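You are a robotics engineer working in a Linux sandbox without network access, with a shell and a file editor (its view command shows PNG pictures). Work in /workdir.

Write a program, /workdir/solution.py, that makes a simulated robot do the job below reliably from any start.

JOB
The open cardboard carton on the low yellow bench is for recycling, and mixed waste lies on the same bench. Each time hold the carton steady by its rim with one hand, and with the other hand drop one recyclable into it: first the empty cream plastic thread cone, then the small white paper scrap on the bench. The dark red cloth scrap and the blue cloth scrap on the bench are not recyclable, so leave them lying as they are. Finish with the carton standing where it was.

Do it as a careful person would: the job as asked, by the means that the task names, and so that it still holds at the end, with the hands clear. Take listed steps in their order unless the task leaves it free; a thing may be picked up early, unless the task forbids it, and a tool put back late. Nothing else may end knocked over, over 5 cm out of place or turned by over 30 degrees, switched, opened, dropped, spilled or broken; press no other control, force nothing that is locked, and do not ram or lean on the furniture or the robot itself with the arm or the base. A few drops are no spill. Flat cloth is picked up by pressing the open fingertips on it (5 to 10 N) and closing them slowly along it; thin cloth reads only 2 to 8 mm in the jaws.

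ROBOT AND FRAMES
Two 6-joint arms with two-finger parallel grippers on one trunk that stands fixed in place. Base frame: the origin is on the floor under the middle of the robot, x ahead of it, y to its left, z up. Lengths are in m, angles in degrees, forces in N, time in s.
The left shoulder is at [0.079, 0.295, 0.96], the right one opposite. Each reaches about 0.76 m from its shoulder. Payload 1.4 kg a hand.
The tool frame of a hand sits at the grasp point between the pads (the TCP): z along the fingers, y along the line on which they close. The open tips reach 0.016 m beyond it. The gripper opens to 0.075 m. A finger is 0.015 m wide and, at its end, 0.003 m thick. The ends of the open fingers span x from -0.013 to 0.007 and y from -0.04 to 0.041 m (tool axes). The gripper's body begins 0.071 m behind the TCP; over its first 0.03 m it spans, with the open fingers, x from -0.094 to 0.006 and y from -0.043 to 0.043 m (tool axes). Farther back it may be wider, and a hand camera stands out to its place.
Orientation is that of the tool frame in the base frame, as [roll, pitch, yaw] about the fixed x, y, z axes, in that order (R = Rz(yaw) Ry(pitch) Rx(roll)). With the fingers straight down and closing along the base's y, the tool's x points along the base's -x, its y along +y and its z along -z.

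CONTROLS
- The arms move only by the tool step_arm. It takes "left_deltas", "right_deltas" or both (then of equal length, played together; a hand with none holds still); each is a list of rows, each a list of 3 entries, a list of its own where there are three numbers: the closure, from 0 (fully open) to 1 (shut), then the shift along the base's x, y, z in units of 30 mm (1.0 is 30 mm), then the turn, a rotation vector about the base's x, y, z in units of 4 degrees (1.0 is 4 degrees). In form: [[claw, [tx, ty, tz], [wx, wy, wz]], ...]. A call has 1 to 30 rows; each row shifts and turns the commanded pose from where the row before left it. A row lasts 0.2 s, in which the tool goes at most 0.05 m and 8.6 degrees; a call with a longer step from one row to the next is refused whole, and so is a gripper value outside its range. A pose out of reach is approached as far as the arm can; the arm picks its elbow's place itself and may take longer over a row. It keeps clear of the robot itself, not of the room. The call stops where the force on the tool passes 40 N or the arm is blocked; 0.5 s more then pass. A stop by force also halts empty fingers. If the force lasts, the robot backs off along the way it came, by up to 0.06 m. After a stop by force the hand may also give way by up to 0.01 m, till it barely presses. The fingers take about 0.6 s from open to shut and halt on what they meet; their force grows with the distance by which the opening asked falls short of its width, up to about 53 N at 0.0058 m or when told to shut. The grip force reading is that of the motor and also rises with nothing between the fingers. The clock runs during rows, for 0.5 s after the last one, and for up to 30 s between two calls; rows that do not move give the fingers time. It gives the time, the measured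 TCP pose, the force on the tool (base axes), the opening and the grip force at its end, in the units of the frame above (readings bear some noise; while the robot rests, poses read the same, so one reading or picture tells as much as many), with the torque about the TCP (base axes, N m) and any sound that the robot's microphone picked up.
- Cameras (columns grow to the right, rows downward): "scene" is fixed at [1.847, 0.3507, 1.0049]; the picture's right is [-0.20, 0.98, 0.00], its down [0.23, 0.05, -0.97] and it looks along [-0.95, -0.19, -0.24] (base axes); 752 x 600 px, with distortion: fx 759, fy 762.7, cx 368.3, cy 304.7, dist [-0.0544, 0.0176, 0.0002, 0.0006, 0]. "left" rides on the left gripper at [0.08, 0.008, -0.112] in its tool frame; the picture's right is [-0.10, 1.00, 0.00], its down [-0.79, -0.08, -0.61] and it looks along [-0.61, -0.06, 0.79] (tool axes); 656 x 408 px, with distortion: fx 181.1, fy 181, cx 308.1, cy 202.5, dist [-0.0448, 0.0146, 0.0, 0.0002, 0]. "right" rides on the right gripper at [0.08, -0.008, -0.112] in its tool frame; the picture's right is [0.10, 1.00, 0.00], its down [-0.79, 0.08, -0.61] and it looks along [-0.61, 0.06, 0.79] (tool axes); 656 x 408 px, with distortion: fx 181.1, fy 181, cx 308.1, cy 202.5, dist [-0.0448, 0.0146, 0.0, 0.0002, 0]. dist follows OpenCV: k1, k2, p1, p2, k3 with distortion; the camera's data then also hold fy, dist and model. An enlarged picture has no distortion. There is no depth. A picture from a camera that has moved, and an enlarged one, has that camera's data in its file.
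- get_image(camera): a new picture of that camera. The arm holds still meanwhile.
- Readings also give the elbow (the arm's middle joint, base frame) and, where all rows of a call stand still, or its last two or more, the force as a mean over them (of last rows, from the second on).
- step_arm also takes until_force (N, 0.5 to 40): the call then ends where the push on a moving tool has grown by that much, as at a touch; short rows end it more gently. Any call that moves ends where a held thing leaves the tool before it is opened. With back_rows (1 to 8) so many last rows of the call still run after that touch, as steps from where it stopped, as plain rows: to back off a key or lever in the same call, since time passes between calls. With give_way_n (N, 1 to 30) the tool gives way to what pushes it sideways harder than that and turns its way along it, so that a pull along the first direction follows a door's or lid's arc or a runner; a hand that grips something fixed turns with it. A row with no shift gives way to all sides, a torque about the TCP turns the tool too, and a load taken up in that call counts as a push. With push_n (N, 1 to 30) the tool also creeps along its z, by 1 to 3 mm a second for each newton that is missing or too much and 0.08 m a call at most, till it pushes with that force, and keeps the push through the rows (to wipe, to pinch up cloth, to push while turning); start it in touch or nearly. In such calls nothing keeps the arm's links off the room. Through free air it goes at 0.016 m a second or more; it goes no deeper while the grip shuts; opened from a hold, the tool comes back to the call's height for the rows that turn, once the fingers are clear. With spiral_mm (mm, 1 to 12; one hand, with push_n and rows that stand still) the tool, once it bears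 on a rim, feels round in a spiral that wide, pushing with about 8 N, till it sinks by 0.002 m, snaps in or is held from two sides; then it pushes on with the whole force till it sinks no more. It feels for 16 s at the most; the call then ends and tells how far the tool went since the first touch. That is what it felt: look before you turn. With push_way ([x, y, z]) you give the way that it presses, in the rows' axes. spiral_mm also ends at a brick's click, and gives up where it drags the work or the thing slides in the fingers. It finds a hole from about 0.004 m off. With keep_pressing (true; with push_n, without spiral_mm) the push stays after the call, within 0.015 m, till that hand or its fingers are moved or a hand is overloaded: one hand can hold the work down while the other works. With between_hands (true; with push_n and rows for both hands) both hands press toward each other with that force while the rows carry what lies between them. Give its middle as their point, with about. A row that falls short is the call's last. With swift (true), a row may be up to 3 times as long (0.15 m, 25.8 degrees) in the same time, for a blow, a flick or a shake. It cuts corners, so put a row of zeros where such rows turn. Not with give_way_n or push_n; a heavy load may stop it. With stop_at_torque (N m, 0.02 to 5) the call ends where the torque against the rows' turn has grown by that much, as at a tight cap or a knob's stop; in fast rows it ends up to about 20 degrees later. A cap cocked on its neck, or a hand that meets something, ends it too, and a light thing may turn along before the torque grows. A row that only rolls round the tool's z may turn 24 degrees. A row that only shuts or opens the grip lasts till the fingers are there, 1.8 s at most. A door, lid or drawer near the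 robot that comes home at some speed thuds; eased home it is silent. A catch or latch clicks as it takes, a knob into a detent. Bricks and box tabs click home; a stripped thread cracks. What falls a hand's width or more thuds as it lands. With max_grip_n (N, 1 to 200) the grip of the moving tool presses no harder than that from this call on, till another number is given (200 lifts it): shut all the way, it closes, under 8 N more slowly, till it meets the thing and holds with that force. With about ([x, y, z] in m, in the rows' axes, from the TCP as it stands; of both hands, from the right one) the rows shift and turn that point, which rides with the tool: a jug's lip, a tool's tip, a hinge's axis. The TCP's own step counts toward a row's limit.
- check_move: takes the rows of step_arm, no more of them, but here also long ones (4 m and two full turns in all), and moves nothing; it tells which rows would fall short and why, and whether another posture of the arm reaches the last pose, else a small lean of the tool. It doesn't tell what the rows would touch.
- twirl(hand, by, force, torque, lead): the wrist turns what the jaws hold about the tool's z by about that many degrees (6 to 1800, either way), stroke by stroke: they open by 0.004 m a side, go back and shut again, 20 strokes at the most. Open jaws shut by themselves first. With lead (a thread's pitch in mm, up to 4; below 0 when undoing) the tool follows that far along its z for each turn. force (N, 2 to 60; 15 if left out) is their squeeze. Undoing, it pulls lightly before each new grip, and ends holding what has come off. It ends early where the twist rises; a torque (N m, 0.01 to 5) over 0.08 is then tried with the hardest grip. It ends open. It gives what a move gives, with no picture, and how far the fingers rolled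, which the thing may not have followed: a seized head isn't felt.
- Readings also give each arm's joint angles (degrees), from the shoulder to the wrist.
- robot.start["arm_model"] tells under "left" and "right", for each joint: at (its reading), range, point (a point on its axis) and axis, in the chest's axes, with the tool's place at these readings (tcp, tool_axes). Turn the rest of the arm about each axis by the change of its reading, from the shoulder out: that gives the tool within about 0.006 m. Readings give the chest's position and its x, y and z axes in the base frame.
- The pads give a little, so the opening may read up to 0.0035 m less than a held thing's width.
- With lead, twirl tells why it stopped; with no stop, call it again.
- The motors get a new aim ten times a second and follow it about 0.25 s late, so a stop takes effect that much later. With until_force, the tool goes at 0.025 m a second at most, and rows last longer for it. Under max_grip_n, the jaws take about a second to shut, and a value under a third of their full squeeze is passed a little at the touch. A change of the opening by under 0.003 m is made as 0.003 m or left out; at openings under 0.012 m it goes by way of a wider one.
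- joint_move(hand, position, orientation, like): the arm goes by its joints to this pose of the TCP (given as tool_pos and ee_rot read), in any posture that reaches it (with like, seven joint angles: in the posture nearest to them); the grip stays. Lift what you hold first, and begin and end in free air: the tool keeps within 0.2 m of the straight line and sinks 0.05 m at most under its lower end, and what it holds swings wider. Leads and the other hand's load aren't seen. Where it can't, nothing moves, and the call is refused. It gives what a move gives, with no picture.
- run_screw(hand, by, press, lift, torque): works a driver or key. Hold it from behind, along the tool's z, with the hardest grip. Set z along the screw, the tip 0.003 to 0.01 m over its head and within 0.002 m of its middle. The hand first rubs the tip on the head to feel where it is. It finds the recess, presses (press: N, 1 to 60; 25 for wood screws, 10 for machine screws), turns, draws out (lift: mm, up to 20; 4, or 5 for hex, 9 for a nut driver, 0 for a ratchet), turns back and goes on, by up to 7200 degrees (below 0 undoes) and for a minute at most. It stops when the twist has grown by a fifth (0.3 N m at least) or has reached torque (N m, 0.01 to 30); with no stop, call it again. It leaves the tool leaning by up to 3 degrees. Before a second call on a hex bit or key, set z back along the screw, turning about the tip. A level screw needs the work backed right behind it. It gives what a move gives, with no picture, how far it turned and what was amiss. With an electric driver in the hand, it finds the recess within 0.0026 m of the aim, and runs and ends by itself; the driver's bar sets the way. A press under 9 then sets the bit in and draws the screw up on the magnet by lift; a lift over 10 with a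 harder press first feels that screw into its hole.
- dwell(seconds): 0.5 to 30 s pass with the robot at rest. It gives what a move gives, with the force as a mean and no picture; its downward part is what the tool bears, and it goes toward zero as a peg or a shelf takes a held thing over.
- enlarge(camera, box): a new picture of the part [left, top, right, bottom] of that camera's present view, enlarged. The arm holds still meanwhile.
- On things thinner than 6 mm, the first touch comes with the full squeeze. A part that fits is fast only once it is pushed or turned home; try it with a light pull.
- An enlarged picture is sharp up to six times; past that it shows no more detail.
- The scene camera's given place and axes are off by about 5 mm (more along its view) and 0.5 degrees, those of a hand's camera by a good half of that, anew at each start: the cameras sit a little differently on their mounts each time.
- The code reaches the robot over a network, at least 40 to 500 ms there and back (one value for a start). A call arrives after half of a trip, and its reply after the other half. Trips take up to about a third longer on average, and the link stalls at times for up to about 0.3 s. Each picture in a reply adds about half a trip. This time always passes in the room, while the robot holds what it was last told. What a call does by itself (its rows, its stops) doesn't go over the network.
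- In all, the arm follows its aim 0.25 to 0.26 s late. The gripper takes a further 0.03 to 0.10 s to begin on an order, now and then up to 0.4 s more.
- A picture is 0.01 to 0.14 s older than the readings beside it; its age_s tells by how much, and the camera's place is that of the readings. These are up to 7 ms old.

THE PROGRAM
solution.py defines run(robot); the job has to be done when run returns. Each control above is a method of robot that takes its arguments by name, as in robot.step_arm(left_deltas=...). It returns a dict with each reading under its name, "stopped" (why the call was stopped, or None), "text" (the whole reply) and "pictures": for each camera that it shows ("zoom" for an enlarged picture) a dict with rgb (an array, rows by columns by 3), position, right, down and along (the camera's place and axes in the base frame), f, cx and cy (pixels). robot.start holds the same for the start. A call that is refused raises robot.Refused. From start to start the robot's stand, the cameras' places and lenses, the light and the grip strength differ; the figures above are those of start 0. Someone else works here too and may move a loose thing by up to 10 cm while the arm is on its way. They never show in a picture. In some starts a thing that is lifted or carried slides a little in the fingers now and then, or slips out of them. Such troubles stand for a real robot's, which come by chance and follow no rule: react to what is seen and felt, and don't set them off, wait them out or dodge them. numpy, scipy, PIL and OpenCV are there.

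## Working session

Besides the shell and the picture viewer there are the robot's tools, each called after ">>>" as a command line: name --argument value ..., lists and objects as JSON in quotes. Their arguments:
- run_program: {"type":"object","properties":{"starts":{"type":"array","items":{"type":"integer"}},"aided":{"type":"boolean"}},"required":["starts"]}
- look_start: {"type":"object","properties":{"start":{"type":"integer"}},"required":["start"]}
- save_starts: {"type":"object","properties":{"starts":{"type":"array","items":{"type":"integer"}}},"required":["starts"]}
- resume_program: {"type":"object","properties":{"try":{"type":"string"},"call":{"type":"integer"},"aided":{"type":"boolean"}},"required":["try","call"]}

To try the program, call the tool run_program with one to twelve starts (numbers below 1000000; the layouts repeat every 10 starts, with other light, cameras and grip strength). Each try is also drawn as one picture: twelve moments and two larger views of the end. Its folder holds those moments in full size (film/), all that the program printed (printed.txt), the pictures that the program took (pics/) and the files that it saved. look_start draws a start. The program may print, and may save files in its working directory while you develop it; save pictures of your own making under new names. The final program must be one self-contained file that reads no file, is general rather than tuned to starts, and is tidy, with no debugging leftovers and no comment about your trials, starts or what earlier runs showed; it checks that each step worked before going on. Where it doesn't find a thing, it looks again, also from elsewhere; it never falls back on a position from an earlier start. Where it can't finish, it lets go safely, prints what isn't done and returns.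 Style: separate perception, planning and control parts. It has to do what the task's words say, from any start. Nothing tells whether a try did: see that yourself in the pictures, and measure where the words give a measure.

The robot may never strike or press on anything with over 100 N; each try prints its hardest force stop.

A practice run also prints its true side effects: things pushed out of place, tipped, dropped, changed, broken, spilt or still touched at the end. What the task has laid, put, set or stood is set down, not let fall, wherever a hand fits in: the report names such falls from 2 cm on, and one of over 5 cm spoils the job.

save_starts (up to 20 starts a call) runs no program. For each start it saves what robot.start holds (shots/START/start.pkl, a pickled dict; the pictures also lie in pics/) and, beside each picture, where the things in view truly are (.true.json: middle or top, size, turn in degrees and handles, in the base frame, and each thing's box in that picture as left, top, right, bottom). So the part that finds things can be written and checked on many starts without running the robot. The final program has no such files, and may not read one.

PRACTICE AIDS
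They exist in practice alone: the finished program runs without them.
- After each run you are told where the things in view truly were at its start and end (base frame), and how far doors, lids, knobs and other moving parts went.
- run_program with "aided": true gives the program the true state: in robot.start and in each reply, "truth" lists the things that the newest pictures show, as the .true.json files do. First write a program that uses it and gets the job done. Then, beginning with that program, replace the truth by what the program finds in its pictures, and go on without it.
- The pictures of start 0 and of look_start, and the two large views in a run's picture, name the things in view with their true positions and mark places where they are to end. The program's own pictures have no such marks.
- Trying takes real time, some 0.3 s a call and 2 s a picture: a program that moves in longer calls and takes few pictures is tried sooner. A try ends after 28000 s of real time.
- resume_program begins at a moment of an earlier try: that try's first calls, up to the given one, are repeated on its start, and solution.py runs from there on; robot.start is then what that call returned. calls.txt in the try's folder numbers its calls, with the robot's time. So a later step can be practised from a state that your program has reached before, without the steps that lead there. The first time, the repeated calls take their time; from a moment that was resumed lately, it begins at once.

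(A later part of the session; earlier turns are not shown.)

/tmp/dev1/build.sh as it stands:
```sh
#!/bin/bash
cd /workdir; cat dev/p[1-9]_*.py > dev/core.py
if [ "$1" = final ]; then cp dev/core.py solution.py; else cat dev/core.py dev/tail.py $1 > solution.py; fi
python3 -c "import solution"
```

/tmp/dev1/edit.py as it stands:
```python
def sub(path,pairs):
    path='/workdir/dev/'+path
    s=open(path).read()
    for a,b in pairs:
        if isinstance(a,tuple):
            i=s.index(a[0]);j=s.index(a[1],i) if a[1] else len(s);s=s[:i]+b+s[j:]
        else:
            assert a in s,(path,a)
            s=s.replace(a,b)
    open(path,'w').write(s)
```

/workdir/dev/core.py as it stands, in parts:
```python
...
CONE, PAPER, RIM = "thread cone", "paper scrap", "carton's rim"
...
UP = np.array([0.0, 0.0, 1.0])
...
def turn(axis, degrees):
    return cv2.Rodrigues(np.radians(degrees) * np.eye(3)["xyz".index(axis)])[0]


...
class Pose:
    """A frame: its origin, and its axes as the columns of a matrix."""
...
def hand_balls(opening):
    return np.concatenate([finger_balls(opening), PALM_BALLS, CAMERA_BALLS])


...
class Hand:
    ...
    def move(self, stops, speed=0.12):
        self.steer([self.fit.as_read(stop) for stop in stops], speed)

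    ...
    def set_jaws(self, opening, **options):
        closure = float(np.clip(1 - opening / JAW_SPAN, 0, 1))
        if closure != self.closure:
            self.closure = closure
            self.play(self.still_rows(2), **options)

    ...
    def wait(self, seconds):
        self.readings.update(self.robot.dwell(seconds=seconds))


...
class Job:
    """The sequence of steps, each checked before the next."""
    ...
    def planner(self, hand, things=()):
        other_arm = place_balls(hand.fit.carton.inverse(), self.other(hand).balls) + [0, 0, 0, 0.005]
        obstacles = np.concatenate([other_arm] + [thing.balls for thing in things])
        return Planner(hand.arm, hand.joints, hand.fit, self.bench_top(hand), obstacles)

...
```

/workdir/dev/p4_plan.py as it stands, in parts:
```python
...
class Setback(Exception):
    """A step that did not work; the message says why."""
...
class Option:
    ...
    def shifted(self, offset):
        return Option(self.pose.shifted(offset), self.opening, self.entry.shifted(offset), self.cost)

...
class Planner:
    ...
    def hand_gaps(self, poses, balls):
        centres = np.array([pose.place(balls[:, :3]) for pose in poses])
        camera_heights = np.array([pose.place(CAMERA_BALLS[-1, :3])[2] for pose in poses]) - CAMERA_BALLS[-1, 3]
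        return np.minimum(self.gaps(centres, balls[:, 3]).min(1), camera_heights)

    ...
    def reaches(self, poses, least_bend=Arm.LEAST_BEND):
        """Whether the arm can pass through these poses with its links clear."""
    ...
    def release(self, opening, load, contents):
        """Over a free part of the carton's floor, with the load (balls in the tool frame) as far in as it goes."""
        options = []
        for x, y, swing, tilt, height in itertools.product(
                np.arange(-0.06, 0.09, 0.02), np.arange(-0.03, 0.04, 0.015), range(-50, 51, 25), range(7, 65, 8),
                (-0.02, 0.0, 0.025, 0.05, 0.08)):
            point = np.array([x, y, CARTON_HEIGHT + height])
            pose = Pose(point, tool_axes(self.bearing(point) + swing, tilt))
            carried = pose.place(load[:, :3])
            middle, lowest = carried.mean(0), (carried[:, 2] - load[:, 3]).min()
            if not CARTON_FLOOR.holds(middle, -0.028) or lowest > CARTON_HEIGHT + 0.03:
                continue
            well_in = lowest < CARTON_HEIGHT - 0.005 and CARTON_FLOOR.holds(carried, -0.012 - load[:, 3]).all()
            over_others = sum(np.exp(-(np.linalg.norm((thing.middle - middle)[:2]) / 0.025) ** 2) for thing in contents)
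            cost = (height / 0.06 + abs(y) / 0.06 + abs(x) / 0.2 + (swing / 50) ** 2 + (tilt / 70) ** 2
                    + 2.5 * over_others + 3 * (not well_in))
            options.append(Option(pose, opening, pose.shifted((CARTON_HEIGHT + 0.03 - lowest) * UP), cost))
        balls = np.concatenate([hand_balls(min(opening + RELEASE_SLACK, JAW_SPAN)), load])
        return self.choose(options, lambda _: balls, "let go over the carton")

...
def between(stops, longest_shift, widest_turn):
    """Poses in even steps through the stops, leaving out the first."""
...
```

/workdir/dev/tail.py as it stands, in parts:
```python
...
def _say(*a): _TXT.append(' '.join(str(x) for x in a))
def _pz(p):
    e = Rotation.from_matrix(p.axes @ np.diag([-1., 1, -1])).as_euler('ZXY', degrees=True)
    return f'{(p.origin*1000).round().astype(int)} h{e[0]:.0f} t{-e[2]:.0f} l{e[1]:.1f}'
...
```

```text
truly, at the start (base frame, m): open thread carton middle [0.522, 0.028, 0.501], turned -84.0 degrees; empty thread cone middle [0.48, -0.13, 0.457], turned -90.0 degrees; paper scrap middle [0.47, 0.22, 0.404], turned -90.0 degrees; cloth scrap middle [0.59, 0.25, 0.403], turned -90.0 degrees; cloth scrap middle [0.629, 0.18, 0.403], turned -90.0 degrees; coverstitch machine power switch middle [0.45, 0.39, 0.639], turned to 0.0 degrees (shut 0.0, open 90.0); coverstitch machine looper cover middle [0.29, 0.478, 0.772], turned to 0.0 degrees (shut 0.0, open 85.0); coverstitch machine stitch dial middle [0.42, 0.5, 0.88], turned to 70.0 degrees (shut 0.0, open 140.0); coverstitch machine third tension knob middle [0.36, 0.509, 0.999], turned to 90.0 degrees (shut 0.0, open 180.0); coverstitch machine second tension knob middle [0.31, 0.509, 1.002], turned to 90.0 degrees (shut 0.0, open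 180.0); coverstitch machine first tension knob middle [0.26, 0.509, 1.005], turned to 90.0 degrees (shut 0.0, open 180.0); coverstitch machine needle bar middle [0.17, 0.55, 0.886], slid to 0.0 (shut 0.0, open 0.024); coverstitch machine hand wheel middle [0.497, 0.57, 0.93], turned to -0.0 degrees (shut 0.0, open 360.0); coverstitch machine presser foot middle [0.17, 0.565, 0.863], slid to 0.012 (shut 0.0, open 0.012)
truly, at the end (base frame, m): open thread carton middle [0.522, 0.029, 0.501], turned -84.0 degrees; empty thread cone middle [0.633, 0.076, 0.461], turned -75.0 degrees; paper scrap middle [0.532, 0.088, 0.408], turned -48.0 degrees; cloth scrap middle [0.59, 0.25, 0.403], turned -90.0 degrees; cloth scrap middle [0.629, 0.18, 0.403], turned -90.0 degrees; coverstitch machine power switch middle [0.45, 0.39, 0.639], turned to 0.0 degrees (shut 0.0, open 90.0); coverstitch machine looper cover middle [0.29, 0.478, 0.772], turned to 0.0 degrees (shut 0.0, open 85.0); coverstitch machine stitch dial middle [0.42, 0.5, 0.88], turned to 70.0 degrees (shut 0.0, open 140.0); coverstitch machine third tension knob middle [0.36, 0.509, 0.999], turned to 90.0 degrees (shut 0.0, open 180.0); coverstitch machine hand wheel middle [0.497, 0.57, 0.93], turned to -0.0 degrees (shut 0.0, open 360.0); coverstitch machine second tension knob middle [0.31, 0.509, 1.002], turned to 90.0 degrees (shut 0.0, open 180.0); bundle bench middle [0.545, 0.035, 0.29], turned -90.0 degrees; coverstitch machine first tension knob middle [0.26, 0.509, 1.005], turned to 90.0 degrees (shut 0.0, open 180.0)
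truly, parts that move: coverstitch machine power switch turns from 0 (shut) to 90 (open) degrees: 0 at the start, 0 to 0 on the way, 0 at the end; coverstitch machine looper cover turns from 0 (shut) to 85 (open) degrees: 0 at the start, 0 to 0 on the way, 0 at the end; coverstitch machine stitch dial turns from 0 (shut) to 140 (open) degrees: 70 at the start, 70 to 70 on the way, 70 at the end; coverstitch machine third tension knob turns from 0 (shut) to 180 (open) degrees: 90 at the start, 90 to 90 on the way, 90 at the end; coverstitch machine second tension knob turns from 0 (shut) to 180 (open) degrees: 90 at the start, 90 to 90 on the way, 90 at the end; coverstitch machine first tension knob turns from 0 (shut) to 180 (open) degrees: 90 at the start, 90 to 90 on the way, 90 at the end; coverstitch machine needle bar slides from 0 (shut) to 24 (open) mm: 0 at the start, 0 to 0 on the way, 0 at the end; coverstitch machine hand wheel turns from 0 (shut) to 360 (open) degrees: -0 at the start, -0 to -0 on the way, -0 at the end

start 138: the program ran to its end; ended at 154 s after 85 calls; force stops 0; side effects: none; picture: runs/019_start138/film.png
truly, at the start (base frame, m): open thread carton middle [0.472, 0.028, 0.501], turned -84.0 degrees; empty thread cone middle [0.43, -0.13, 0.457], turned -90.0 degrees; paper scrap middle [0.42, 0.22, 0.404], turned -90.0 degrees; cloth scrap middle [0.54, 0.25, 0.403], turned -90.0 degrees; cloth scrap middle [0.579, 0.18, 0.403], turned -90.0 degrees; coverstitch machine stitch dial middle [0.37, 0.5, 0.88], turned to 70.0 degrees (shut 0.0, open 140.0); coverstitch machine power switch middle [0.4, 0.39, 0.639], turned to 0.0 degrees (shut 0.0, open 90.0); coverstitch machine looper cover middle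 [0.24, 0.478, 0.772], turned to 0.0 degrees (shut 0.0, open 85.0); coverstitch machine third tension knob middle [0.31, 0.509, 0.999], turned to 90.0 degrees (shut 0.0, open 180.0); coverstitch machine second tension knob middle [0.26, 0.509, 1.002], turned to 90.0 degrees (shut 0.0, open 180.0); coverstitch machine first tension knob middle [0.21, 0.509, 1.005], turned to 90.0 degrees (shut 0.0, open 180.0); coverstitch machine hand wheel middle [0.447, 0.57, 0.93], turned to -0.0 degrees (shut 0.0, open 360.0); coverstitch machine needle bar middle [0.12, 0.55, 0.886], slid to 0.0 (shut 0.0, open 0.024); coverstitch machine presser foot middle [0.12, 0.565, 0.863], slid to 0.012 (shut 0.0, open 0.012)
truly, at the end (base frame, m): open thread carton middle [0.471, 0.028, 0.501], turned -85.0 degrees; empty thread cone middle [0.583, 0.088, 0.461], turned -92.0 degrees; paper scrap middle [0.551, 0.044, 0.408], turned -133.0 degrees; cloth scrap middle [0.54, 0.25, 0.403], turned -90.0 degrees; cloth scrap middle [0.579, 0.18, 0.403], turned -90.0 degrees; coverstitch machine power switch middle [0.4, 0.39, 0.639], turned to 0.0 degrees (shut 0.0, open 90.0); coverstitch machine looper cover middle [0.24, 0.478, 0.772], turned to 0.0 degrees (shut 0.0, open 85.0); coverstitch machine stitch dial middle [0.37, 0.5, 0.88], turned to 70.0 degrees (shut 0.0, open 140.0); coverstitch machine third tension knob middle [0.31, 0.509, 0.999], turned to 90.0 degrees (shut 0.0, open 180.0); coverstitch machine second tension knob middle [0.26, 0.509, 1.002], turned to 90.0 degrees (shut 0.0, open 180.0); bundle bench middle [0.495, 0.035, 0.29], turned -90.0 degrees; coverstitch machine first tension knob middle [0.21, 0.509, 1.005], turned to 90.0 degrees (shut 0.0, open 180.0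)
truly, parts that move: coverstitch machine stitch dial turns from 0 (shut) to 140 (open) degrees: 70 at the start, 70 to 70 on the way, 70 at the end; coverstitch machine power switch turns from 0 (shut) to 90 (open) degrees: 0 at the start, 0 to 0 on the way, 0 at the end; coverstitch machine looper cover turns from 0 (shut) to 85 (open) degrees: 0 at the start, 0 to 0 on the way, 0 at the end; coverstitch machine third tension knob turns from 0 (shut) to 180 (open) degrees: 90 at the start, 90 to 90 on the way, 90 at the end; coverstitch machine second tension knob turns from 0 (shut) to 180 (open) degrees: 90 at the start, 90 to 90 on the way, 90 at the end; coverstitch machine first tension knob turns from 0 (shut) to 180 (open) degrees: 90 at the start, 90 to 90 on the way, 90 at the end; coverstitch machine hand wheel turns from 0 (shut) to 360 (open) degrees: -0 at the start, -0 to -0 on the way, -0 at the end; coverstitch machine needle bar slides from 0 (shut) to 24 (open) mm: 0 at the start, 0 to 0 on the way, 0 at the end

start 139: the program ran to its end; ended at 145 s after 86 calls; force stops 0; side effects: none; picture: runs/019_start139/film.png
truly, at the start (base frame, m): open thread carton middle [0.522, 0.028, 0.501], turned -84.0 degrees; empty thread cone middle [0.48, -0.13, 0.457], turned -90.0 degrees; paper scrap middle [0.47, 0.22, 0.404], turned -90.0 degrees; cloth scrap middle [0.59, 0.25, 0.403], turned -90.0 degrees; cloth scrap middle [0.629, 0.18, 0.403], turned -90.0 degrees; coverstitch machine looper cover middle [0.29, 0.478, 0.772], turned to 0.0 degrees (shut 0.0, open 85.0); coverstitch machine stitch dial middle [0.42, 0.5, 0.88], turned to 70.0 degrees (shut 0.0, open 140.0); coverstitch machine power switch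 middle [0.45, 0.39, 0.639], turned to 0.0 degrees (shut 0.0, open 90.0); coverstitch machine third tension knob middle [0.36, 0.509, 0.999], turned to 90.0 degrees (shut 0.0, open 180.0); coverstitch machine second tension knob middle [0.31, 0.509, 1.002], turned to 90.0 degrees (shut 0.0, open 180.0); coverstitch machine first tension knob middle [0.26, 0.509, 1.005], turned to 90.0 degrees (shut 0.0, open 180.0); coverstitch machine needle bar middle [0.17, 0.55, 0.886], slid to 0.0 (shut 0.0, open 0.024); coverstitch machine presser foot middle [0.17, 0.565, 0.863], slid to 0.012 (shut 0.0, open 0.012); coverstitch machine hand wheel middle [0.497, 0.57, 0.93], turned to -0.0 degrees (shut 0.0, open 360.0)
truly, at the end (base frame, m): open thread carton middle [0.522, 0.033, 0.501], turned -85.0 degrees; empty thread cone middle [0.633, 0.082, 0.461], turned -84.0 degrees; paper scrap middle [0.581, 0.059, 0.408], turned -18.0 degrees; cloth scrap middle [0.59, 0.25, 0.403], turned -90.0 degrees; cloth scrap middle [0.629, 0.18, 0.403], turned -90.0 degrees; coverstitch machine power switch middle [0.45, 0.39, 0.639], turned to 0.0 degrees (shut 0.0, open 90.0); coverstitch machine looper cover middle [0.29, 0.478, 0.772], turned to 0.0 degrees (shut 0.0, open 85.0); coverstitch machine stitch dial middle [0.42, 0.5, 0.88], turned to 70.0 degrees (shut 0.0, open 140.0); coverstitch machine third tension knob middle [0.36, 0.509, 0.999], turned to 90.0 degrees (shut 0.0, open 180.0); bundle bench middle [0.545, 0.035, 0.29], turned -90.0 degrees; coverstitch machine second tension knob middle [0.31, 0.509, 1.002], turned to 90.0 degrees (shut 0.0, open 180.0); coverstitch machine first tension knob middle [0.26, 0.509, 1.005], turned to 90.0 degrees (shut 0.0, open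 180.0)
truly, parts that move: coverstitch machine looper cover turns from 0 (shut) to 85 (open) degrees: 0 at the start, 0 to 0 on the way, 0 at the end; coverstitch machine stitch dial turns from 0 (shut) to 140 (open) degrees: 70 at the start, 70 to 70 on the way, 70 at the end; coverstitch machine power switch turns from 0 (shut) to 90 (open) degrees: 0 at the start, 0 to 0 on the way, 0 at the end; coverstitch machine third tension knob turns from 0 (shut) to 180 (open) degrees: 90 at the start, 90 to 90 on the way, 90 at the end; coverstitch machine second tension knob turns from 0 (shut) to 180 (open) degrees: 90 at the start, 90 to 90 on the way, 90 at the end; coverstitch machine first tension knob turns from 0 (shut) to 180 (open) degrees: 90 at the start, 90 to 90 on the way, 90 at the end; coverstitch machine needle bar slides from 0 (shut) to 24 (open) mm: 0 at the start, 0 to 0 on the way, 0 at the end; coverstitch machine presser foot slides from 0 (shut) to 12 (open) mm: 12 at the start, 12 to 12 on the way, 12 at the end

start 140: the program ran to its end; ended at 167 s after 83 calls; force stops 0; side effects: none; picture: runs/019_start140/film.png
truly, at the start (base frame, m): open thread carton middle [0.422, 0.028, 0.501], turned -84.0 degrees; empty thread cone middle [0.38, -0.13, 0.457], turned -90.0 degrees; paper scrap middle [0.37, 0.22, 0.404], turned -90.0 degrees; cloth scrap middle [0.49, 0.25, 0.403], turned -90.0 degrees; cloth scrap middle [0.529, 0.18, 0.403], turned -90.0 degrees; coverstitch machine stitch dial middle [0.32, 0.5, 0.88], turned to 70.0 degrees (shut 0.0, open 140.0); coverstitch machine power switch middle [0.35, 0.39, 0.639], turned to 0.0 degrees (shut 0.0, open 90.0); coverstitch machine third tension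 knob middle [0.26, 0.509, 0.999], turned to 90.0 degrees (shut 0.0, open 180.0); coverstitch machine looper cover middle [0.19, 0.478, 0.772], turned to 0.0 degrees (shut 0.0, open 85.0); coverstitch machine second tension knob middle [0.21, 0.509, 1.002], turned to 90.0 degrees (shut 0.0, open 180.0); coverstitch machine first tension knob middle [0.16, 0.509, 1.005], turned to 90.0 degrees (shut 0.0, open 180.0); coverstitch machine needle bar middle [0.07, 0.55, 0.886], slid to 0.0 (shut 0.0, open 0.024)
truly, at the end (base frame, m): open thread carton middle [0.421, 0.027, 0.501], turned -85.0 degrees; empty thread cone middle [0.499, 0.056, 0.461], turned -77.0 degrees; paper scrap middle [0.474, 0.094, 0.408], turned -135.0 degrees; cloth scrap middle [0.49, 0.25, 0.403], turned -90.0 degrees; cloth scrap middle [0.529, 0.18, 0.403], turned -90.0 degrees; coverstitch machine power switch middle [0.35, 0.39, 0.639], turned to 0.0 degrees (shut 0.0, open 90.0); coverstitch machine looper cover middle [0.19, 0.478, 0.772], turned to 0.0 degrees (shut 0.0, open 85.0); coverstitch machine stitch dial middle [0.32, 0.5, 0.88], turned to 70.0 degrees (shut 0.0, open 140.0); coverstitch machine third tension knob middle [0.26, 0.509, 0.999], turned to 90.0 degrees (shut 0.0, open 180.0); coverstitch machine second tension knob middle [0.21, 0.509, 1.002], turned to 90.0 degrees (shut 0.0, open 180.0); bundle bench middle [0.445, 0.035, 0.29], turned -90.0 degrees; coverstitch machine first tension knob middle [0.16, 0.509, 1.005], turned to 90.0 degrees (shut 0.0, open 180.0)
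truly, parts that move: coverstitch machine stitch dial turns from 0 (shut) to 140 (open) degrees: 70 at the start, 70 to 70 on the way, 70 at the end; coverstitch machine power switch turns from 0 (shut) to 90 (open) degrees: 0 at the start, 0 to 0 on the way, 0 at the end; coverstitch machine third tension knob turns from 0 (shut) to 180 (open) degrees: 90 at the start, 90 to 90 on the way, 90 at the end; coverstitch machine looper cover turns from 0 (shut) to 85 (open) degrees: 0 at the start, 0 to 0 on the way, 0 at the end; coverstitch machine second tension knob turns from 0 (shut) to 180 (open) degrees: 90 at the start, 90 to 90 on the way, 90 at the end; coverstitch machine first tension knob turns from 0 (shut) to 180 (open) degrees: 90 at the start, 90 to 90 on the way, 90 at the end; coverstitch machine needle bar slides from 0 (shut) to 24 (open) mm: 0 at the start, 0 to 0 on the way, 0 at the end

start 141: the program ran to its end; ended at 158 s after 85 calls; force stops 0; side effects: none; picture: runs/019_start141/film.png
truly, at the start (base frame, m): open thread carton middle [0.522, 0.028, 0.501], turned -84.0 degrees; empty thread cone middle [0.48, -0.13, 0.457], turned -90.0 degrees; paper scrap middle [0.47, 0.22, 0.404], turned -90.0 degrees; cloth scrap middle [0.59, 0.25, 0.403], turned -90.0 degrees; cloth scrap middle [0.629, 0.18, 0.403], turned -90.0 degrees; coverstitch machine power switch middle [0.45, 0.39, 0.639], turned to 0.0 degrees (shut 0.0, open 90.0); coverstitch machine looper cover middle [0.29, 0.478, 0.772], turned to 0.0 degrees (shut 0.0, open 85.0); coverstitch machine stitch dial middle [0.42, 0.5, 0.88], turned to 70.0 degrees (shut 0.0, open 140.0); coverstitch machine third tension knob middle [0.36, 0.509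, 0.999], turned to 90.0 degrees (shut 0.0, open 180.0); coverstitch machine second tension knob middle [0.31, 0.509, 1.002], turned to 90.0 degrees (shut 0.0, open 180.0); coverstitch machine first tension knob middle [0.26, 0.509, 1.005], turned to 90.0 degrees (shut 0.0, open 180.0); coverstitch machine hand wheel middle [0.497, 0.57, 0.93], turned to -0.0 degrees (shut 0.0, open 360.0); coverstitch machine needle bar middle [0.17, 0.55, 0.886], slid to 0.0 (shut 0.0, open 0.024); coverstitch machine presser foot middle [0.17, 0.565, 0.863], slid to 0.012 (shut 0.0, open 0.012)
truly, at the end (base frame, m): open thread carton middle [0.522, 0.028, 0.501], turned -84.0 degrees; empty thread cone middle [0.628, 0.085, 0.461], turned -67.0 degrees; paper scrap middle [0.545, 0.078, 0.408], turned 28.0 degrees; cloth scrap middle [0.59, 0.25, 0.403], turned -90.0 degrees; cloth scrap middle [0.629, 0.18, 0.403], turned -90.0 degrees; coverstitch machine power switch middle [0.45, 0.39, 0.639], turned to 0.0 degrees (shut 0.0, open 90.0); coverstitch machine looper cover middle [0.29, 0.478, 0.772], turned to 0.0 degrees (shut 0.0, open 85.0); coverstitch machine stitch dial middle [0.42, 0.5, 0.88], turned to 70.0 degrees (shut 0.0, open 140.0); coverstitch machine third tension knob middle [0.36, 0.509, 0.999], turned to 90.0 degrees (shut 0.0, open 180.0); coverstitch machine second tension knob middle [0.31, 0.509, 1.002], turned to 90.0 degrees (shut 0.0, open 180.0); bundle bench middle [0.545, 0.035, 0.29], turned -90.0 degrees; coverstitch machine first tension knob middle [0.26, 0.509, 1.005], turned to 90.0 degrees (shut 0.0, open 180.0)
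truly, parts that move: coverstitch machine power switch turns from 0 (shut) to 90 (open) degrees: 0 at the start, 0 to 0 on the way, 0 at the end; coverstitch machine looper cover turns from 0 (shut) to 85 (open) degrees: 0 at the start, 0 to 0 on the way, 0 at the end; coverstitch machine stitch dial turns from 0 (shut) to 140 (open) degrees: 70 at the start, 70 to 70 on the way, 70 at the end; coverstitch machine third tension knob turns from 0 (shut) to 180 (open) degrees: 90 at the start, 90 to 90 on the way, 90 at the end; coverstitch machine second tension knob turns from 0 (shut) to 180 (open) degrees: 90 at the start, 90 to 90 on the way, 90 at the end; coverstitch machine first tension knob turns from 0 (shut) to 180 (open) degrees: 90 at the start, 90 to 90 on the way, 90 at the end; coverstitch machine hand wheel turns from 0 (shut) to 360 (open) degrees: -0 at the start, -0 to -0 on the way, -0 at the end; coverstitch machine needle bar slides from 0 (shut) to 24 (open) mm: 0 at the start, 0 to 0 on the way, 0 at the end
```

```bash
cd /workdir && for s in 130 131 132 133 134 135 136 137 138 139 140 141; do echo "== $s $(cat runs/019_start$s/printed.txt | head -3)"; grep -h "let go over\|inside" runs/019_start$s/trace.txt | cut -c1-110; done
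```

```text
== 130 
choose let go over the carton: [ 60   0 180] h33 t31 l0.0 open 0.0423 gap [0.016] (0.1s)
find_thing #42 thread cone inside [65.8 -4.   0. ]  (0.1s)
choose let go over the carton: [ 40  15 200] h-34 t7 l0.0 open 0.0305 gap [0.016] (0.2s)
find_thing #83 paper scrap inside [32.8 27.5  0. ] h45 (0.0s)
== 131 
choose let go over the carton: [ 40 -30 225] h52 t63 l0.0 open 0.0353 gap [0.022] (0.8s)
find_thing #39 thread cone inside [83.8  9.5  0. ]  (0.1s)
choose let go over the carton: [ 60   0 180] h-29 t31 l0.0 open 0.0304 gap [0.017] (0.2s)
find_thing #81 paper scrap inside [ 33.  -35.1   0. ] h14 (0.0s)
== 132 
choose let go over the carton: [ 60   0 200] h31 t39 l0.0 open 0.0374 gap [0.018] (0.3s)
find_thing #38 thread cone inside [93.1 12.5  0. ]  (0.1s)
choose let go over the carton: [ 60   0 180] h-31 t23 l0.0 open 0.0307 gap [0.022] (0.1s)
find_thing #80 paper scrap inside [27.9  9.7  0. ] h22 (0.0s)
== 133 
choose let go over the carton: [ 60   0 200] h34 t31 l0.0 open 0.0373 gap [0.026] (0.2s)
find_thing #38 thread cone inside [62.8 -6.2  0. ]  (0.1s)
choose let go over the carton: [ 40  15 200] h-34 t7 l0.0 open 0.0307 gap [0.019] (0.2s)
find_thing #80 paper scrap inside [34.  32.7  0. ] h23 (0.0s)
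== 134 
choose let go over the carton: [ 60 -15 250] h53 t47 l0.0 open 0.0392 gap [0.021] (0.6s)
find_thing #39 thread cone inside [93.3 -6.5  0. ]  (0.1s)
choose let go over the carton: [ 60   0 200] h-29 t31 l0.0 open 0.0303 gap [0.028] (0.2s)
find_thing #84 paper scrap inside [42.9  4.6  0. ] h45 (0.0s)
== 135 
choose let go over the carton: [ 60   0 200] h30 t39 l0.0 open 0.0353 gap [0.018] (0.3s)
find_thing #38 thread cone inside [60.1  2.   0. ]  (0.1s)
choose let go over the carton: [ 60   0 200] h-32 t15 l0.0 open 0.0305 gap [0.029] (0.2s)
find_thing #79 paper scrap inside None (0.0s)
find_thing #82 paper scrap inside [110.8 -12.3   0. ] h0 (0.0s)
== 136 
choose let go over the carton: [ 60   0 200] h33 t31 l0.0 open 0.0372 gap [0.025] (0.2s)
find_thing #38 thread cone inside [55.   2.5  0. ]  (0.0s)
choose let go over the carton: [ 80   0 200] h-8 t7 l0.0 open 0.0303 gap [0.018] (0.2s)
find_thing #79 paper scrap inside [92.7 44.8  0. ] h0 (0.0s)
== 137 
choose let go over the carton: [ 60 -15 250] h52 t47 l0.0 open 0.0389 gap [0.019] (0.7s)
find_thing #40 thread cone inside [92.   0.5  0. ]  (0.1s)
choose let go over the carton: [ 60   0 200] h-29 t31 l0.0 open 0.0302 gap [0.028] (0.2s)
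find_thing #81 paper scrap inside [-7.  25.3  0. ] h0 (0.0s)
== 138 
choose let go over the carton: [ 60   0 200] h31 t39 l0.0 open 0.0354 gap [0.016] (0.4s)
find_thing #38 thread cone inside [93.5 15.1  0. ]  (0.1s)
choose let go over the carton: [ 60   0 200] h-31 t15 l0.0 open 0.0306 gap [0.029] (0.1s)
find_thing #83 paper scrap inside [ 56.8 -25.3   0. ] h38 (0.0s)
== 139 
choose let go over the carton: [ 60 -15 225] h52 t47 l0.0 open 0.0403 gap [0.018] (0.5s)
find_thing #40 thread cone inside [91.6  5.   0. ]  (0.1s)
choose let go over the carton: [ 60   0 200] h-54 t39 l0.0 open 0.0304 gap [0.025] (0.3s)
find_thing #84 paper scrap inside [ 36.4 -12.    0. ] h72 (0.0s)
== 140 
choose let go over the carton: [ 60   0 225] h33 t31 l0.0 open 0.0403 gap [0.016] (0.2s)
find_thing #39 thread cone inside [ 56.8 -14.5   0. ]  (0.1s)
choose let go over the carton: [ 40  15 200] h-34 t7 l0.0 open 0.0305 gap [0.019] (0.1s)
find_thing #81 paper scrap inside [35.3 27.1  0. ] h41 (0.0s)
== 141 
choose let go over the carton: [ 40 -30 225] h52 t55 l0.0 open 0.0365 gap [0.02] (0.8s)
find_thing #38 thread cone inside [87.5 11.4  0. ]  (0.1s)
choose let go over the carton: [ 60   0 200] h-29 t31 l0.0 open 0.0308 gap [0.028] (0.2s)
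find_thing #83 paper scrap inside [ 1.3 14.   0. ] h25 (0.0s)
```

View /workdir/runs/019_start135/film.png

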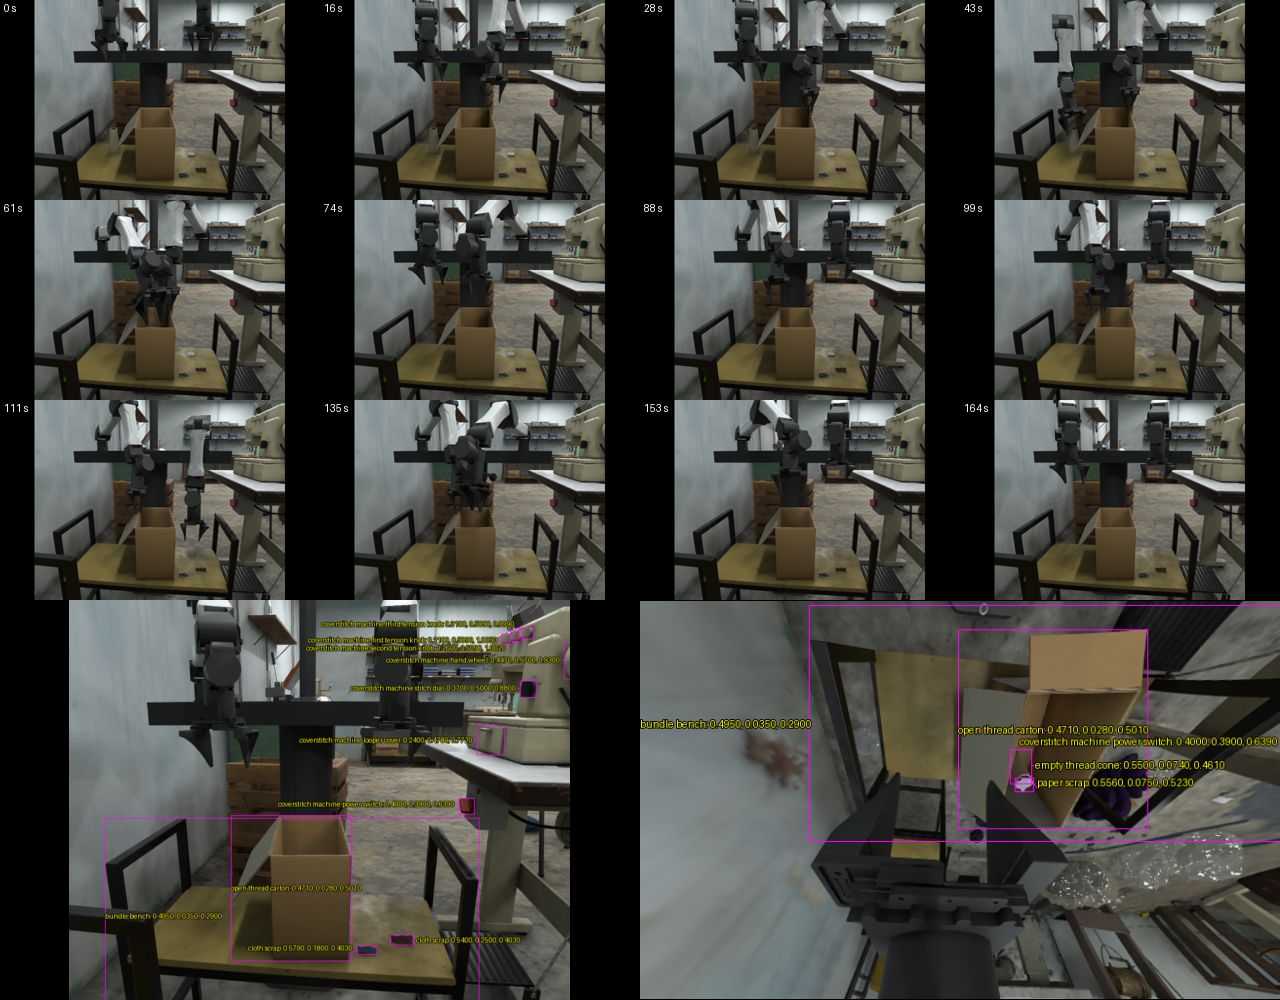

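```bash
cd /workdir && cat dev/replay.py | head -40 && python3 - <<'E'
import sys; sys.path.insert(0,'dev')
from edit import sub
sub('dev/p4_plan.py',[("/ 0.025) ** 2) for thing in contents)","/ 0.02) ** 2) for thing in contents)"),("+ 2.5 * over_others","+ 7 * over_others")])
E
cat > dev/topple.py <<'E'

# ---- development: lay the cone on its side once
_travel = Job.travel; _done = []
def _travel2(self, hand, goal, things=(), load=Job.NO_LOAD):
    if not len(load) or _done: return _travel(self, hand, goal, things, load)
    _done.append(1)
    rng = np.random.default_rng(int(abs(hand.robot.start['left_contact_force'][0] * 1e3 + hand.robot.start['pictures']['scene']['f'] * 100)))
    pl = self.planner(hand)
    for _ in range(500):
        way = rng.uniform(0, 360)
        spin = Rotation.from_rotvec(turn('z', way)[:, 1] * 48, degrees=True).as_matrix()
        pose = Pose(np.array([rng.uniform(-.07, .04), rng.uniform(-.22, -.17), .09]), spin @ hand.pose.axes)
        path = between([hand.pose, pose], .015, 6)
        if pl.hand_gaps(path + [pose.shifted(.07 * UP)], np.r_[hand_balls(.075), load]).min() > .008 and pl.reaches(path): break
    _say('FAULT', way, _pz(pose))
    hand.move([pose]); hand.set_jaws(.075); hand.wait(1); hand.move([pose.shifted(.07 * UP)]); hand.wait(3)
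    self.grasp = None
    raise Setback('let go for a test')
Job.travel = _travel2
_init = Job.__init__
def _init2(self, robot):
    _init(self, robot); self.to_do = [CONE]
Job.__init__ = _init2
E
dev/build.sh dev/topple.py
```

```text
"""replay(run) yields (call number, hand, view or None, reply, job) for each hand picture of a logged run."""
import sys; sys.path.insert(0,'/workdir/dev')
import core as C, numpy as np, pickle, cv2, glob
from montage import montage
np.set_printoptions(precision=3,suppress=True,linewidth=190)
class Fake:
    Refused=KeyError
    def __init__(s,d): s.start=d; s.now=d
    def get_image(s,camera): return s.now
def replay(run):
    log=pickle.load(open((lambda r,s='*': glob.glob(f'/workdir/runs/{int(r):03d}_start{s}')[0])(*str(run).split('.'))+'/log.pkl','rb'))
    r=Fake(log[0][2]);j=C.Job(r);j.survey()
    for n,(name,k,rep) in enumerate(log):
        if 'left_tool_pos' in rep: j.hands[0].readings.update(rep)
        if name=='get_image' and k['camera']!='scene' and n>2:
            h=j.hands[k['camera']=='right'];r.now=rep
            yield n,h,(j.look(h) if hasattr(j,'look') else h.look()),rep,j
def overlay(h,v,rep):
    im=np.ascontiguousarray(rep['pictures'][h.side]['rgb'][...,::-1])
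    if v is None:
        v=h.photograph();v=v.seen_from(h.fit.truly(v.camera,h.read_pose.origin))
    P=C.carton_edges(.007)[0];P=P[~C.behind_carton(v.camera.origin,P)];q=v.project(P)
    for x in q[v.shows(q)]: im[int(round(x[1]))%408,int(round(x[0]))%656]=(255,0,255)
    return im
if __name__=='__main__':
    ims=[]
    for a in sys.argv[1:]:
        run,ns=a.split(':');ns=list(map(int,ns.split(',')))
        for n,h,v,rep,j in replay(run):
            if n in ns:
                im=overlay(h,v,rep)[:300,60:560].copy();cv2.putText(im,f'{run}#{n} {"LOST" if v is None else round(h.fit.quality,2)}',(5,292),0,.5,(0,255,255));ims.append(im)
            if n>=max(ns): break
    cv2.imwrite('/workdir/view/a.png',montage(ims,min(3,len(ims))))Traceback (most recent call last):
  File "<stdin>", line 3, in <module>
  File "/workdir/dev/edit.py", line 3, in sub
    s=open(path).read()
      ~~~~^^^^^^
FileNotFoundError: [Errno 2] No such file or directory: '/workdir/dev/dev/p4_plan.py'
```

>>> run_program --starts '[30,31,32,33,35]' --aided true

```text
start 30: the program ran to its end; ended at 115 s after 54 calls; force stops 0; side effects: cone empty is still touched; picture: runs/020_start30/film.png
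truly, at the start (base frame, m): open thread carton middle [0.422, 0.028, 0.501], turned -84.0 degrees; empty thread cone middle [0.38, -0.13, 0.457], turned -90.0 degrees; paper scrap middle [0.37, 0.22, 0.404], turned -90.0 degrees; cloth scrap middle [0.49, 0.25, 0.403], turned -90.0 degrees; cloth scrap middle [0.529, 0.18, 0.403], turned -90.0 degrees; coverstitch machine stitch dial middle [0.32, 0.5, 0.88], turned to 70.0 degrees (shut 0.0, open 140.0); coverstitch machine power switch middle [0.35, 0.39, 0.639], turned to 0.0 degrees (shut 0.0, open 90.0); coverstitch machine third tension knob middle [0.26, 0.509, 0.999], turned to 90.0 degrees (shut 0.0, open 180.0); coverstitch machine looper cover middle [0.19, 0.478, 0.772], turned to 0.0 degrees (shut 0.0, open 85.0); coverstitch machine second tension knob middle [0.21, 0.509, 1.002], turned to 90.0 degrees (shut 0.0, open 180.0); coverstitch machine hand wheel middle [0.397, 0.57, 0.93], turned to -0.0 degrees (shut 0.0, open 360.0); coverstitch machine first tension knob middle [0.16, 0.509, 1.005], turned to 90.0 degrees (shut 0.0, open 180.0); coverstitch machine needle bar middle [0.07, 0.55, 0.886], slid to 0.0 (shut 0.0, open 0.024); coverstitch machine presser foot middle [0.07, 0.565, 0.863], slid to 0.012 (shut 0.0, open 0.012)
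truly, at the end (base frame, m): open thread carton middle [0.421, 0.025, 0.501], turned -84.0 degrees; empty thread cone middle [0.423, -0.161, 0.513], turned -110.0 degrees; paper scrap middle [0.37, 0.22, 0.404], turned -90.0 degrees; cloth scrap middle [0.49, 0.25, 0.403], turned -90.0 degrees; cloth scrap middle [0.529, 0.18, 0.403], turned -90.0 degrees; coverstitch machine power switch middle [0.35, 0.39, 0.639], turned to 0.0 degrees (shut 0.0, open 90.0); bundle bench middle [0.445, 0.035, 0.29], turned -90.0 degrees; coverstitch machine looper cover middle [0.19, 0.478, 0.772], turned to 0.0 degrees (shut 0.0, open 85.0); coverstitch machine stitch dial middle [0.32, 0.5, 0.88], turned to 70.0 degrees (shut 0.0, open 140.0); coverstitch machine third tension knob middle [0.26, 0.509, 0.999], turned to 90.0 degrees (shut 0.0, open 180.0); coverstitch machine hand wheel middle [0.397, 0.57, 0.93], turned to -0.0 degrees (shut 0.0, open 360.0); coverstitch machine second tension knob middle [0.21, 0.509, 1.002], turned to 90.0 degrees (shut 0.0, open 180.0); coverstitch machine first tension knob middle [0.16, 0.509, 1.005], turned to 90.0 degrees (shut 0.0, open 180.0)
truly, parts that move: coverstitch machine stitch dial turns from 0 (shut) to 140 (open) degrees: 70 at the start, 70 to 70 on the way, 70 at the end; coverstitch machine power switch turns from 0 (shut) to 90 (open) degrees: 0 at the start, 0 to 0 on the way, 0 at the end; coverstitch machine third tension knob turns from 0 (shut) to 180 (open) degrees: 90 at the start, 90 to 90 on the way, 90 at the end; coverstitch machine looper cover turns from 0 (shut) to 85 (open) degrees: 0 at the start, 0 to 0 on the way, 0 at the end; coverstitch machine second tension knob turns from 0 (shut) to 180 (open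) degrees: 90 at the start, 90 to 90 on the way, 90 at the end; coverstitch machine hand wheel turns from 0 (shut) to 360 (open) degrees: -0 at the start, -0 to -0 on the way, -0 at the end; coverstitch machine first tension knob turns from 0 (shut) to 180 (open) degrees: 90 at the start, 90 to 90 on the way, 90 at the end; coverstitch machine needle bar slides from 0 (shut) to 24 (open) mm: 0 at the start, 0 to 0 on the way, 0 at the end
Starting over with the thread cone: let go for a test.
Starting over with the thread cone: the right hand does not get to where it is sent.
Stopped, because the right hand does not get to where it is sent. Not in the carton: the thread cone.
The right hand is not drawn back: it has found no place to set down what it holds.

start 31: the program ran to its end; ended at 303 s after 173 calls; force stops 0; side effects: none; picture: runs/020_start31/film.png
truly, at the start (base frame, m): open thread carton middle [0.522, 0.028, 0.501], turned -84.0 degrees; empty thread cone middle [0.48, -0.13, 0.457], turned -90.0 degrees; paper scrap middle [0.47, 0.22, 0.404], turned -90.0 degrees; cloth scrap middle [0.59, 0.25, 0.403], turned -90.0 degrees; cloth scrap middle [0.629, 0.18, 0.403], turned -90.0 degrees; coverstitch machine power switch middle [0.45, 0.39, 0.639], turned to 0.0 degrees (shut 0.0, open 90.0); coverstitch machine stitch dial middle [0.42, 0.5, 0.88], turned to 70.0 degrees (shut 0.0, open 140.0); coverstitch machine looper cover middle [0.29, 0.478, 0.772], turned to 0.0 degrees (shut 0.0, open 85.0)
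truly, at the end (base frame, m): open thread carton middle [0.526, 0.048, 0.501], turned -82.0 degrees; empty thread cone middle [0.597, -0.218, 0.457], turned -85.0 degrees; paper scrap middle [0.47, 0.22, 0.404], turned -90.0 degrees; cloth scrap middle [0.59, 0.25, 0.403], turned -90.0 degrees; cloth scrap middle [0.627, 0.185, 0.403], turned -83.0 degrees; coverstitch machine power switch middle [0.45, 0.39, 0.639], turned to 0.0 degrees (shut 0.0, open 90.0); coverstitch machine looper cover middle [0.29, 0.478, 0.772], turned to 0.0 degrees (shut 0.0, open 85.0); bundle bench middle [0.545, 0.035, 0.29], turned -90.0 degrees
truly, parts that move: coverstitch machine power switch turns from 0 (shut) to 90 (open) degrees: 0 at the start, 0 to 0 on the way, 0 at the end; coverstitch machine stitch dial turns from 0 (shut) to 140 (open) degrees: 70 at the start, 70 to 70 on the way, 70 at the end; coverstitch machine looper cover turns from 0 (shut) to 85 (open) degrees: 0 at the start, 0 to 0 on the way, 0 at the end
Starting over with the thread cone: let go for a test.
Starting over with the thread cone: there is no clear pose within reach to take the thread cone.
Starting over with the thread cone: there is no clear pose within reach to take the thread cone.
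Starting over with the thread cone: there is no clear pose within reach to take the thread cone.
Starting over with the thread cone: there is no clear pose within reach to take the thread cone.
Starting over with the thread cone: there is no clear pose within reach to take the thread cone.
Starting over with the thread cone: there is no clear pose within reach to take the thread cone.
Stopped, because the thread cone could not be brought into the carton. Not in the carton: the thread cone.

start 32: the program ran to its end; ended at 116 s after 63 calls; force stops 0; side effects: none; picture: runs/020_start32/film.png
truly, at the start (base frame, m): open thread carton middle [0.472, 0.028, 0.501], turned -84.0 degrees; empty thread cone middle [0.43, -0.13, 0.457], turned -90.0 degrees; paper scrap middle [0.42, 0.22, 0.404], turned -90.0 degrees; cloth scrap middle [0.54, 0.25, 0.403], turned -90.0 degrees; cloth scrap middle [0.579, 0.18, 0.403], turned -90.0 degrees; coverstitch machine stitch dial middle [0.37, 0.5, 0.88], turned to 70.0 degrees (shut 0.0, open 140.0); coverstitch machine third tension knob middle [0.31, 0.509, 0.999], turned to 90.0 degrees (shut 0.0, open 180.0); coverstitch machine looper cover middle [0.24, 0.478, 0.772], turned to 0.0 degrees (shut 0.0, open 85.0); coverstitch machine second tension knob middle [0.26, 0.509, 1.002], turned to 90.0 degrees (shut 0.0, open 180.0); coverstitch machine first tension knob middle [0.21, 0.509, 1.005], turned to 90.0 degrees (shut 0.0, open 180.0); coverstitch machine power switch middle [0.4, 0.39, 0.639], turned to 0.0 degrees (shut 0.0, open 90.0); coverstitch machine hand wheel middle [0.447, 0.57, 0.93], turned to -0.0 degrees (shut 0.0, open 360.0); coverstitch machine needle bar middle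 [0.12, 0.55, 0.886], slid to 0.0 (shut 0.0, open 0.024); coverstitch machine presser foot middle [0.12, 0.565, 0.863], slid to 0.012 (shut 0.0, open 0.012)
truly, at the end (base frame, m): open thread carton middle [0.478, 0.036, 0.501], turned -83.0 degrees; empty thread cone middle [0.53, 0.109, 0.426], turned 8.0 degrees; paper scrap middle [0.42, 0.22, 0.404], turned -90.0 degrees; cloth scrap middle [0.54, 0.25, 0.403], turned -90.0 degrees; cloth scrap middle [0.577, 0.185, 0.403], turned -83.0 degrees; coverstitch machine power switch middle [0.4, 0.39, 0.639], turned to 0.0 degrees (shut 0.0, open 90.0); coverstitch machine looper cover middle [0.24, 0.478, 0.772], turned to 0.0 degrees (shut 0.0, open 85.0); coverstitch machine stitch dial middle [0.37, 0.5, 0.88], turned to 70.0 degrees (shut 0.0, open 140.0); coverstitch machine third tension knob middle [0.31, 0.509, 0.999], turned to 90.0 degrees (shut 0.0, open 180.0); bundle bench middle [0.495, 0.035, 0.29], turned -90.0 degrees; coverstitch machine second tension knob middle [0.26, 0.509, 1.002], turned to 90.0 degrees (shut 0.0, open 180.0); coverstitch machine first tension knob middle [0.21, 0.509, 1.005], turned to 90.0 degrees (shut 0.0, open 180.0)
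truly, parts that move: coverstitch machine stitch dial turns from 0 (shut) to 140 (open) degrees: 70 at the start, 70 to 70 on the way, 70 at the end; coverstitch machine third tension knob turns from 0 (shut) to 180 (open) degrees: 90 at the start, 90 to 90 on the way, 90 at the end; coverstitch machine looper cover turns from 0 (shut) to 85 (open) degrees: 0 at the start, 0 to 0 on the way, 0 at the end; coverstitch machine second tension knob turns from 0 (shut) to 180 (open) degrees: 90 at the start, 90 to 90 on the way, 90 at the end; coverstitch machine first tension knob turns from 0 (shut) to 180 (open) degrees: 90 at the start, 90 to 90 on the way, 90 at the end; coverstitch machine power switch turns from 0 (shut) to 90 (open) degrees: 0 at the start, 0 to 0 on the way, 0 at the end; coverstitch machine hand wheel turns from 0 (shut) to 360 (open) degrees: -0 at the start, -0 to -0 on the way, -0 at the end; coverstitch machine needle bar slides from 0 (shut) to 24 (open) mm: 0 at the start, 0 to 0 on the way, 0 at the end
Starting over with the thread cone: let go for a test.

start 33: the program ran to its end; ended at 114 s after 62 calls; force stops 0; side effects: none; picture: runs/020_start33/film.png
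truly, at the start (base frame, m): open thread carton middle [0.422, 0.028, 0.501], turned -84.0 degrees; empty thread cone middle [0.38, -0.13, 0.457], turned -90.0 degrees; paper scrap middle [0.37, 0.22, 0.404], turned -90.0 degrees; cloth scrap middle [0.49, 0.25, 0.403], turned -90.0 degrees; cloth scrap middle [0.529, 0.18, 0.403], turned -90.0 degrees; coverstitch machine stitch dial middle [0.32, 0.5, 0.88], turned to 70.0 degrees (shut 0.0, open 140.0); coverstitch machine power switch middle [0.35, 0.39, 0.639], turned to 0.0 degrees (shut 0.0, open 90.0); coverstitch machine looper cover middle [0.19, 0.478, 0.772], turned to 0.0 degrees (shut 0.0, open 85.0)
truly, at the end (base frame, m): open thread carton middle [0.422, 0.029, 0.501], turned -84.0 degrees; empty thread cone middle [0.522, 0.077, 0.427], turned -22.0 degrees; paper scrap middle [0.37, 0.22, 0.404], turned -90.0 degrees; cloth scrap middle [0.49, 0.25, 0.403], turned -90.0 degrees; cloth scrap middle [0.529, 0.18, 0.403], turned -90.0 degrees; coverstitch machine power switch middle [0.35, 0.39, 0.639], turned to 0.0 degrees (shut 0.0, open 90.0); coverstitch machine looper cover middle [0.19, 0.478, 0.772], turned to 0.0 degrees (shut 0.0, open 85.0); bundle bench middle [0.445, 0.035, 0.29], turned -90.0 degrees
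truly, parts that move: coverstitch machine stitch dial turns from 0 (shut) to 140 (open) degrees: 70 at the start, 70 to 70 on the way, 70 at the end; coverstitch machine power switch turns from 0 (shut) to 90 (open) degrees: 0 at the start, 0 to 0 on the way, 0 at the end; coverstitch machine looper cover turns from 0 (shut) to 85 (open) degrees: 0 at the start, 0 to 0 on the way, 0 at the end
Starting over with the thread cone: let go for a test.

start 35: the program ran to its end; ended at 196 s after 93 calls; force stops 0; side effects: none; picture: runs/020_start35/film.png
truly, at the start (base frame, m): open thread carton middle [0.472, 0.028, 0.501], turned -84.0 degrees; empty thread cone middle [0.43, -0.13, 0.457], turned -90.0 degrees; paper scrap middle [0.42, 0.22, 0.404], turned -90.0 degrees; cloth scrap middle [0.54, 0.25, 0.403], turned -90.0 degrees; cloth scrap middle [0.579, 0.18, 0.403], turned -90.0 degrees; coverstitch machine power switch middle [0.4, 0.39, 0.639], turned to 0.0 degrees (shut 0.0, open 90.0); coverstitch machine stitch dial middle [0.37, 0.5, 0.88], turned to 70.0 degrees (shut 0.0, open 140.0); coverstitch machine looper cover middle [0.24, 0.478, 0.772], turned to 0.0 degrees (shut 0.0, open 85.0); coverstitch machine third tension knob middle [0.31, 0.509, 0.999], turned to 90.0 degrees (shut 0.0, open 180.0); coverstitch machine second tension knob middle [0.26, 0.509, 1.002], turned to 90.0 degrees (shut 0.0, open 180.0); coverstitch machine first tension knob middle [0.21, 0.509, 1.005], turned to 90.0 degrees (shut 0.0, open 180.0); coverstitch machine needle bar middle [0.12, 0.55, 0.886], slid to 0.0 (shut 0.0, open 0.024); coverstitch machine presser foot middle [0.12, 0.565, 0.863], slid to 0.012 (shut 0.0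, open 0.012)
truly, at the end (base frame, m): open thread carton middle [0.473, 0.027, 0.501], turned -84.0 degrees; empty thread cone middle [0.545, -0.121, 0.423], turned -49.0 degrees; paper scrap middle [0.42, 0.22, 0.404], turned -90.0 degrees; cloth scrap middle [0.54, 0.25, 0.403], turned -90.0 degrees; cloth scrap middle [0.579, 0.18, 0.403], turned -90.0 degrees; coverstitch machine power switch middle [0.4, 0.39, 0.639], turned to 0.0 degrees (shut 0.0, open 90.0); coverstitch machine looper cover middle [0.24, 0.478, 0.772], turned to 0.0 degrees (shut 0.0, open 85.0); coverstitch machine stitch dial middle [0.37, 0.5, 0.88], turned to 70.0 degrees (shut 0.0, open 140.0); coverstitch machine third tension knob middle [0.31, 0.509, 0.999], turned to 90.0 degrees (shut 0.0, open 180.0); coverstitch machine second tension knob middle [0.26, 0.509, 1.002], turned to 90.0 degrees (shut 0.0, open 180.0); bundle bench middle [0.495, 0.035, 0.29], turned -90.0 degrees; coverstitch machine first tension knob middle [0.21, 0.509, 1.005], turned to 90.0 degrees (shut 0.0, open 180.0)
truly, parts that move: coverstitch machine power switch turns from 0 (shut) to 90 (open) degrees: 0 at the start, 0 to 0 on the way, 0 at the end; coverstitch machine stitch dial turns from 0 (shut) to 140 (open) degrees: 70 at the start, 70 to 70 on the way, 70 at the end; coverstitch machine looper cover turns from 0 (shut) to 85 (open) degrees: 0 at the start, 0 to 0 on the way, 0 at the end; coverstitch machine third tension knob turns from 0 (shut) to 180 (open) degrees: 90 at the start, 90 to 90 on the way, 90 at the end; coverstitch machine second tension knob turns from 0 (shut) to 180 (open) degrees: 90 at the start, 90 to 90 on the way, 90 at the end; coverstitch machine first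 tension knob turns from 0 (shut) to 180 (open) degrees: 90 at the start, 90 to 90 on the way, 90 at the end; coverstitch machine needle bar slides from 0 (shut) to 24 (open) mm: 0 at the start, 0 to 0 on the way, 0 at the end; coverstitch machine presser foot slides from 0 (shut) to 12 (open) mm: 12 at the start, 12 to 12 on the way, 12 at the end
Starting over with the thread cone: let go for a test.
Starting over with the thread cone: there is no clear pose within reach to take the thread cone.
Starting over with the thread cone: there is no clear pose within reach to take the thread cone.
Starting over with the thread cone: there is no clear pose within reach to take the thread cone.
Starting over with the thread cone: there is no clear pose within reach to take the thread cone.
Starting over with the thread cone: there is no clear pose within reach to take the thread cone.
Starting over with the thread cone: there is no clear pose within reach to take the thread cone.
Stopped, because the thread cone could not be brought into the carton. Not in the carton: the thread cone.
```

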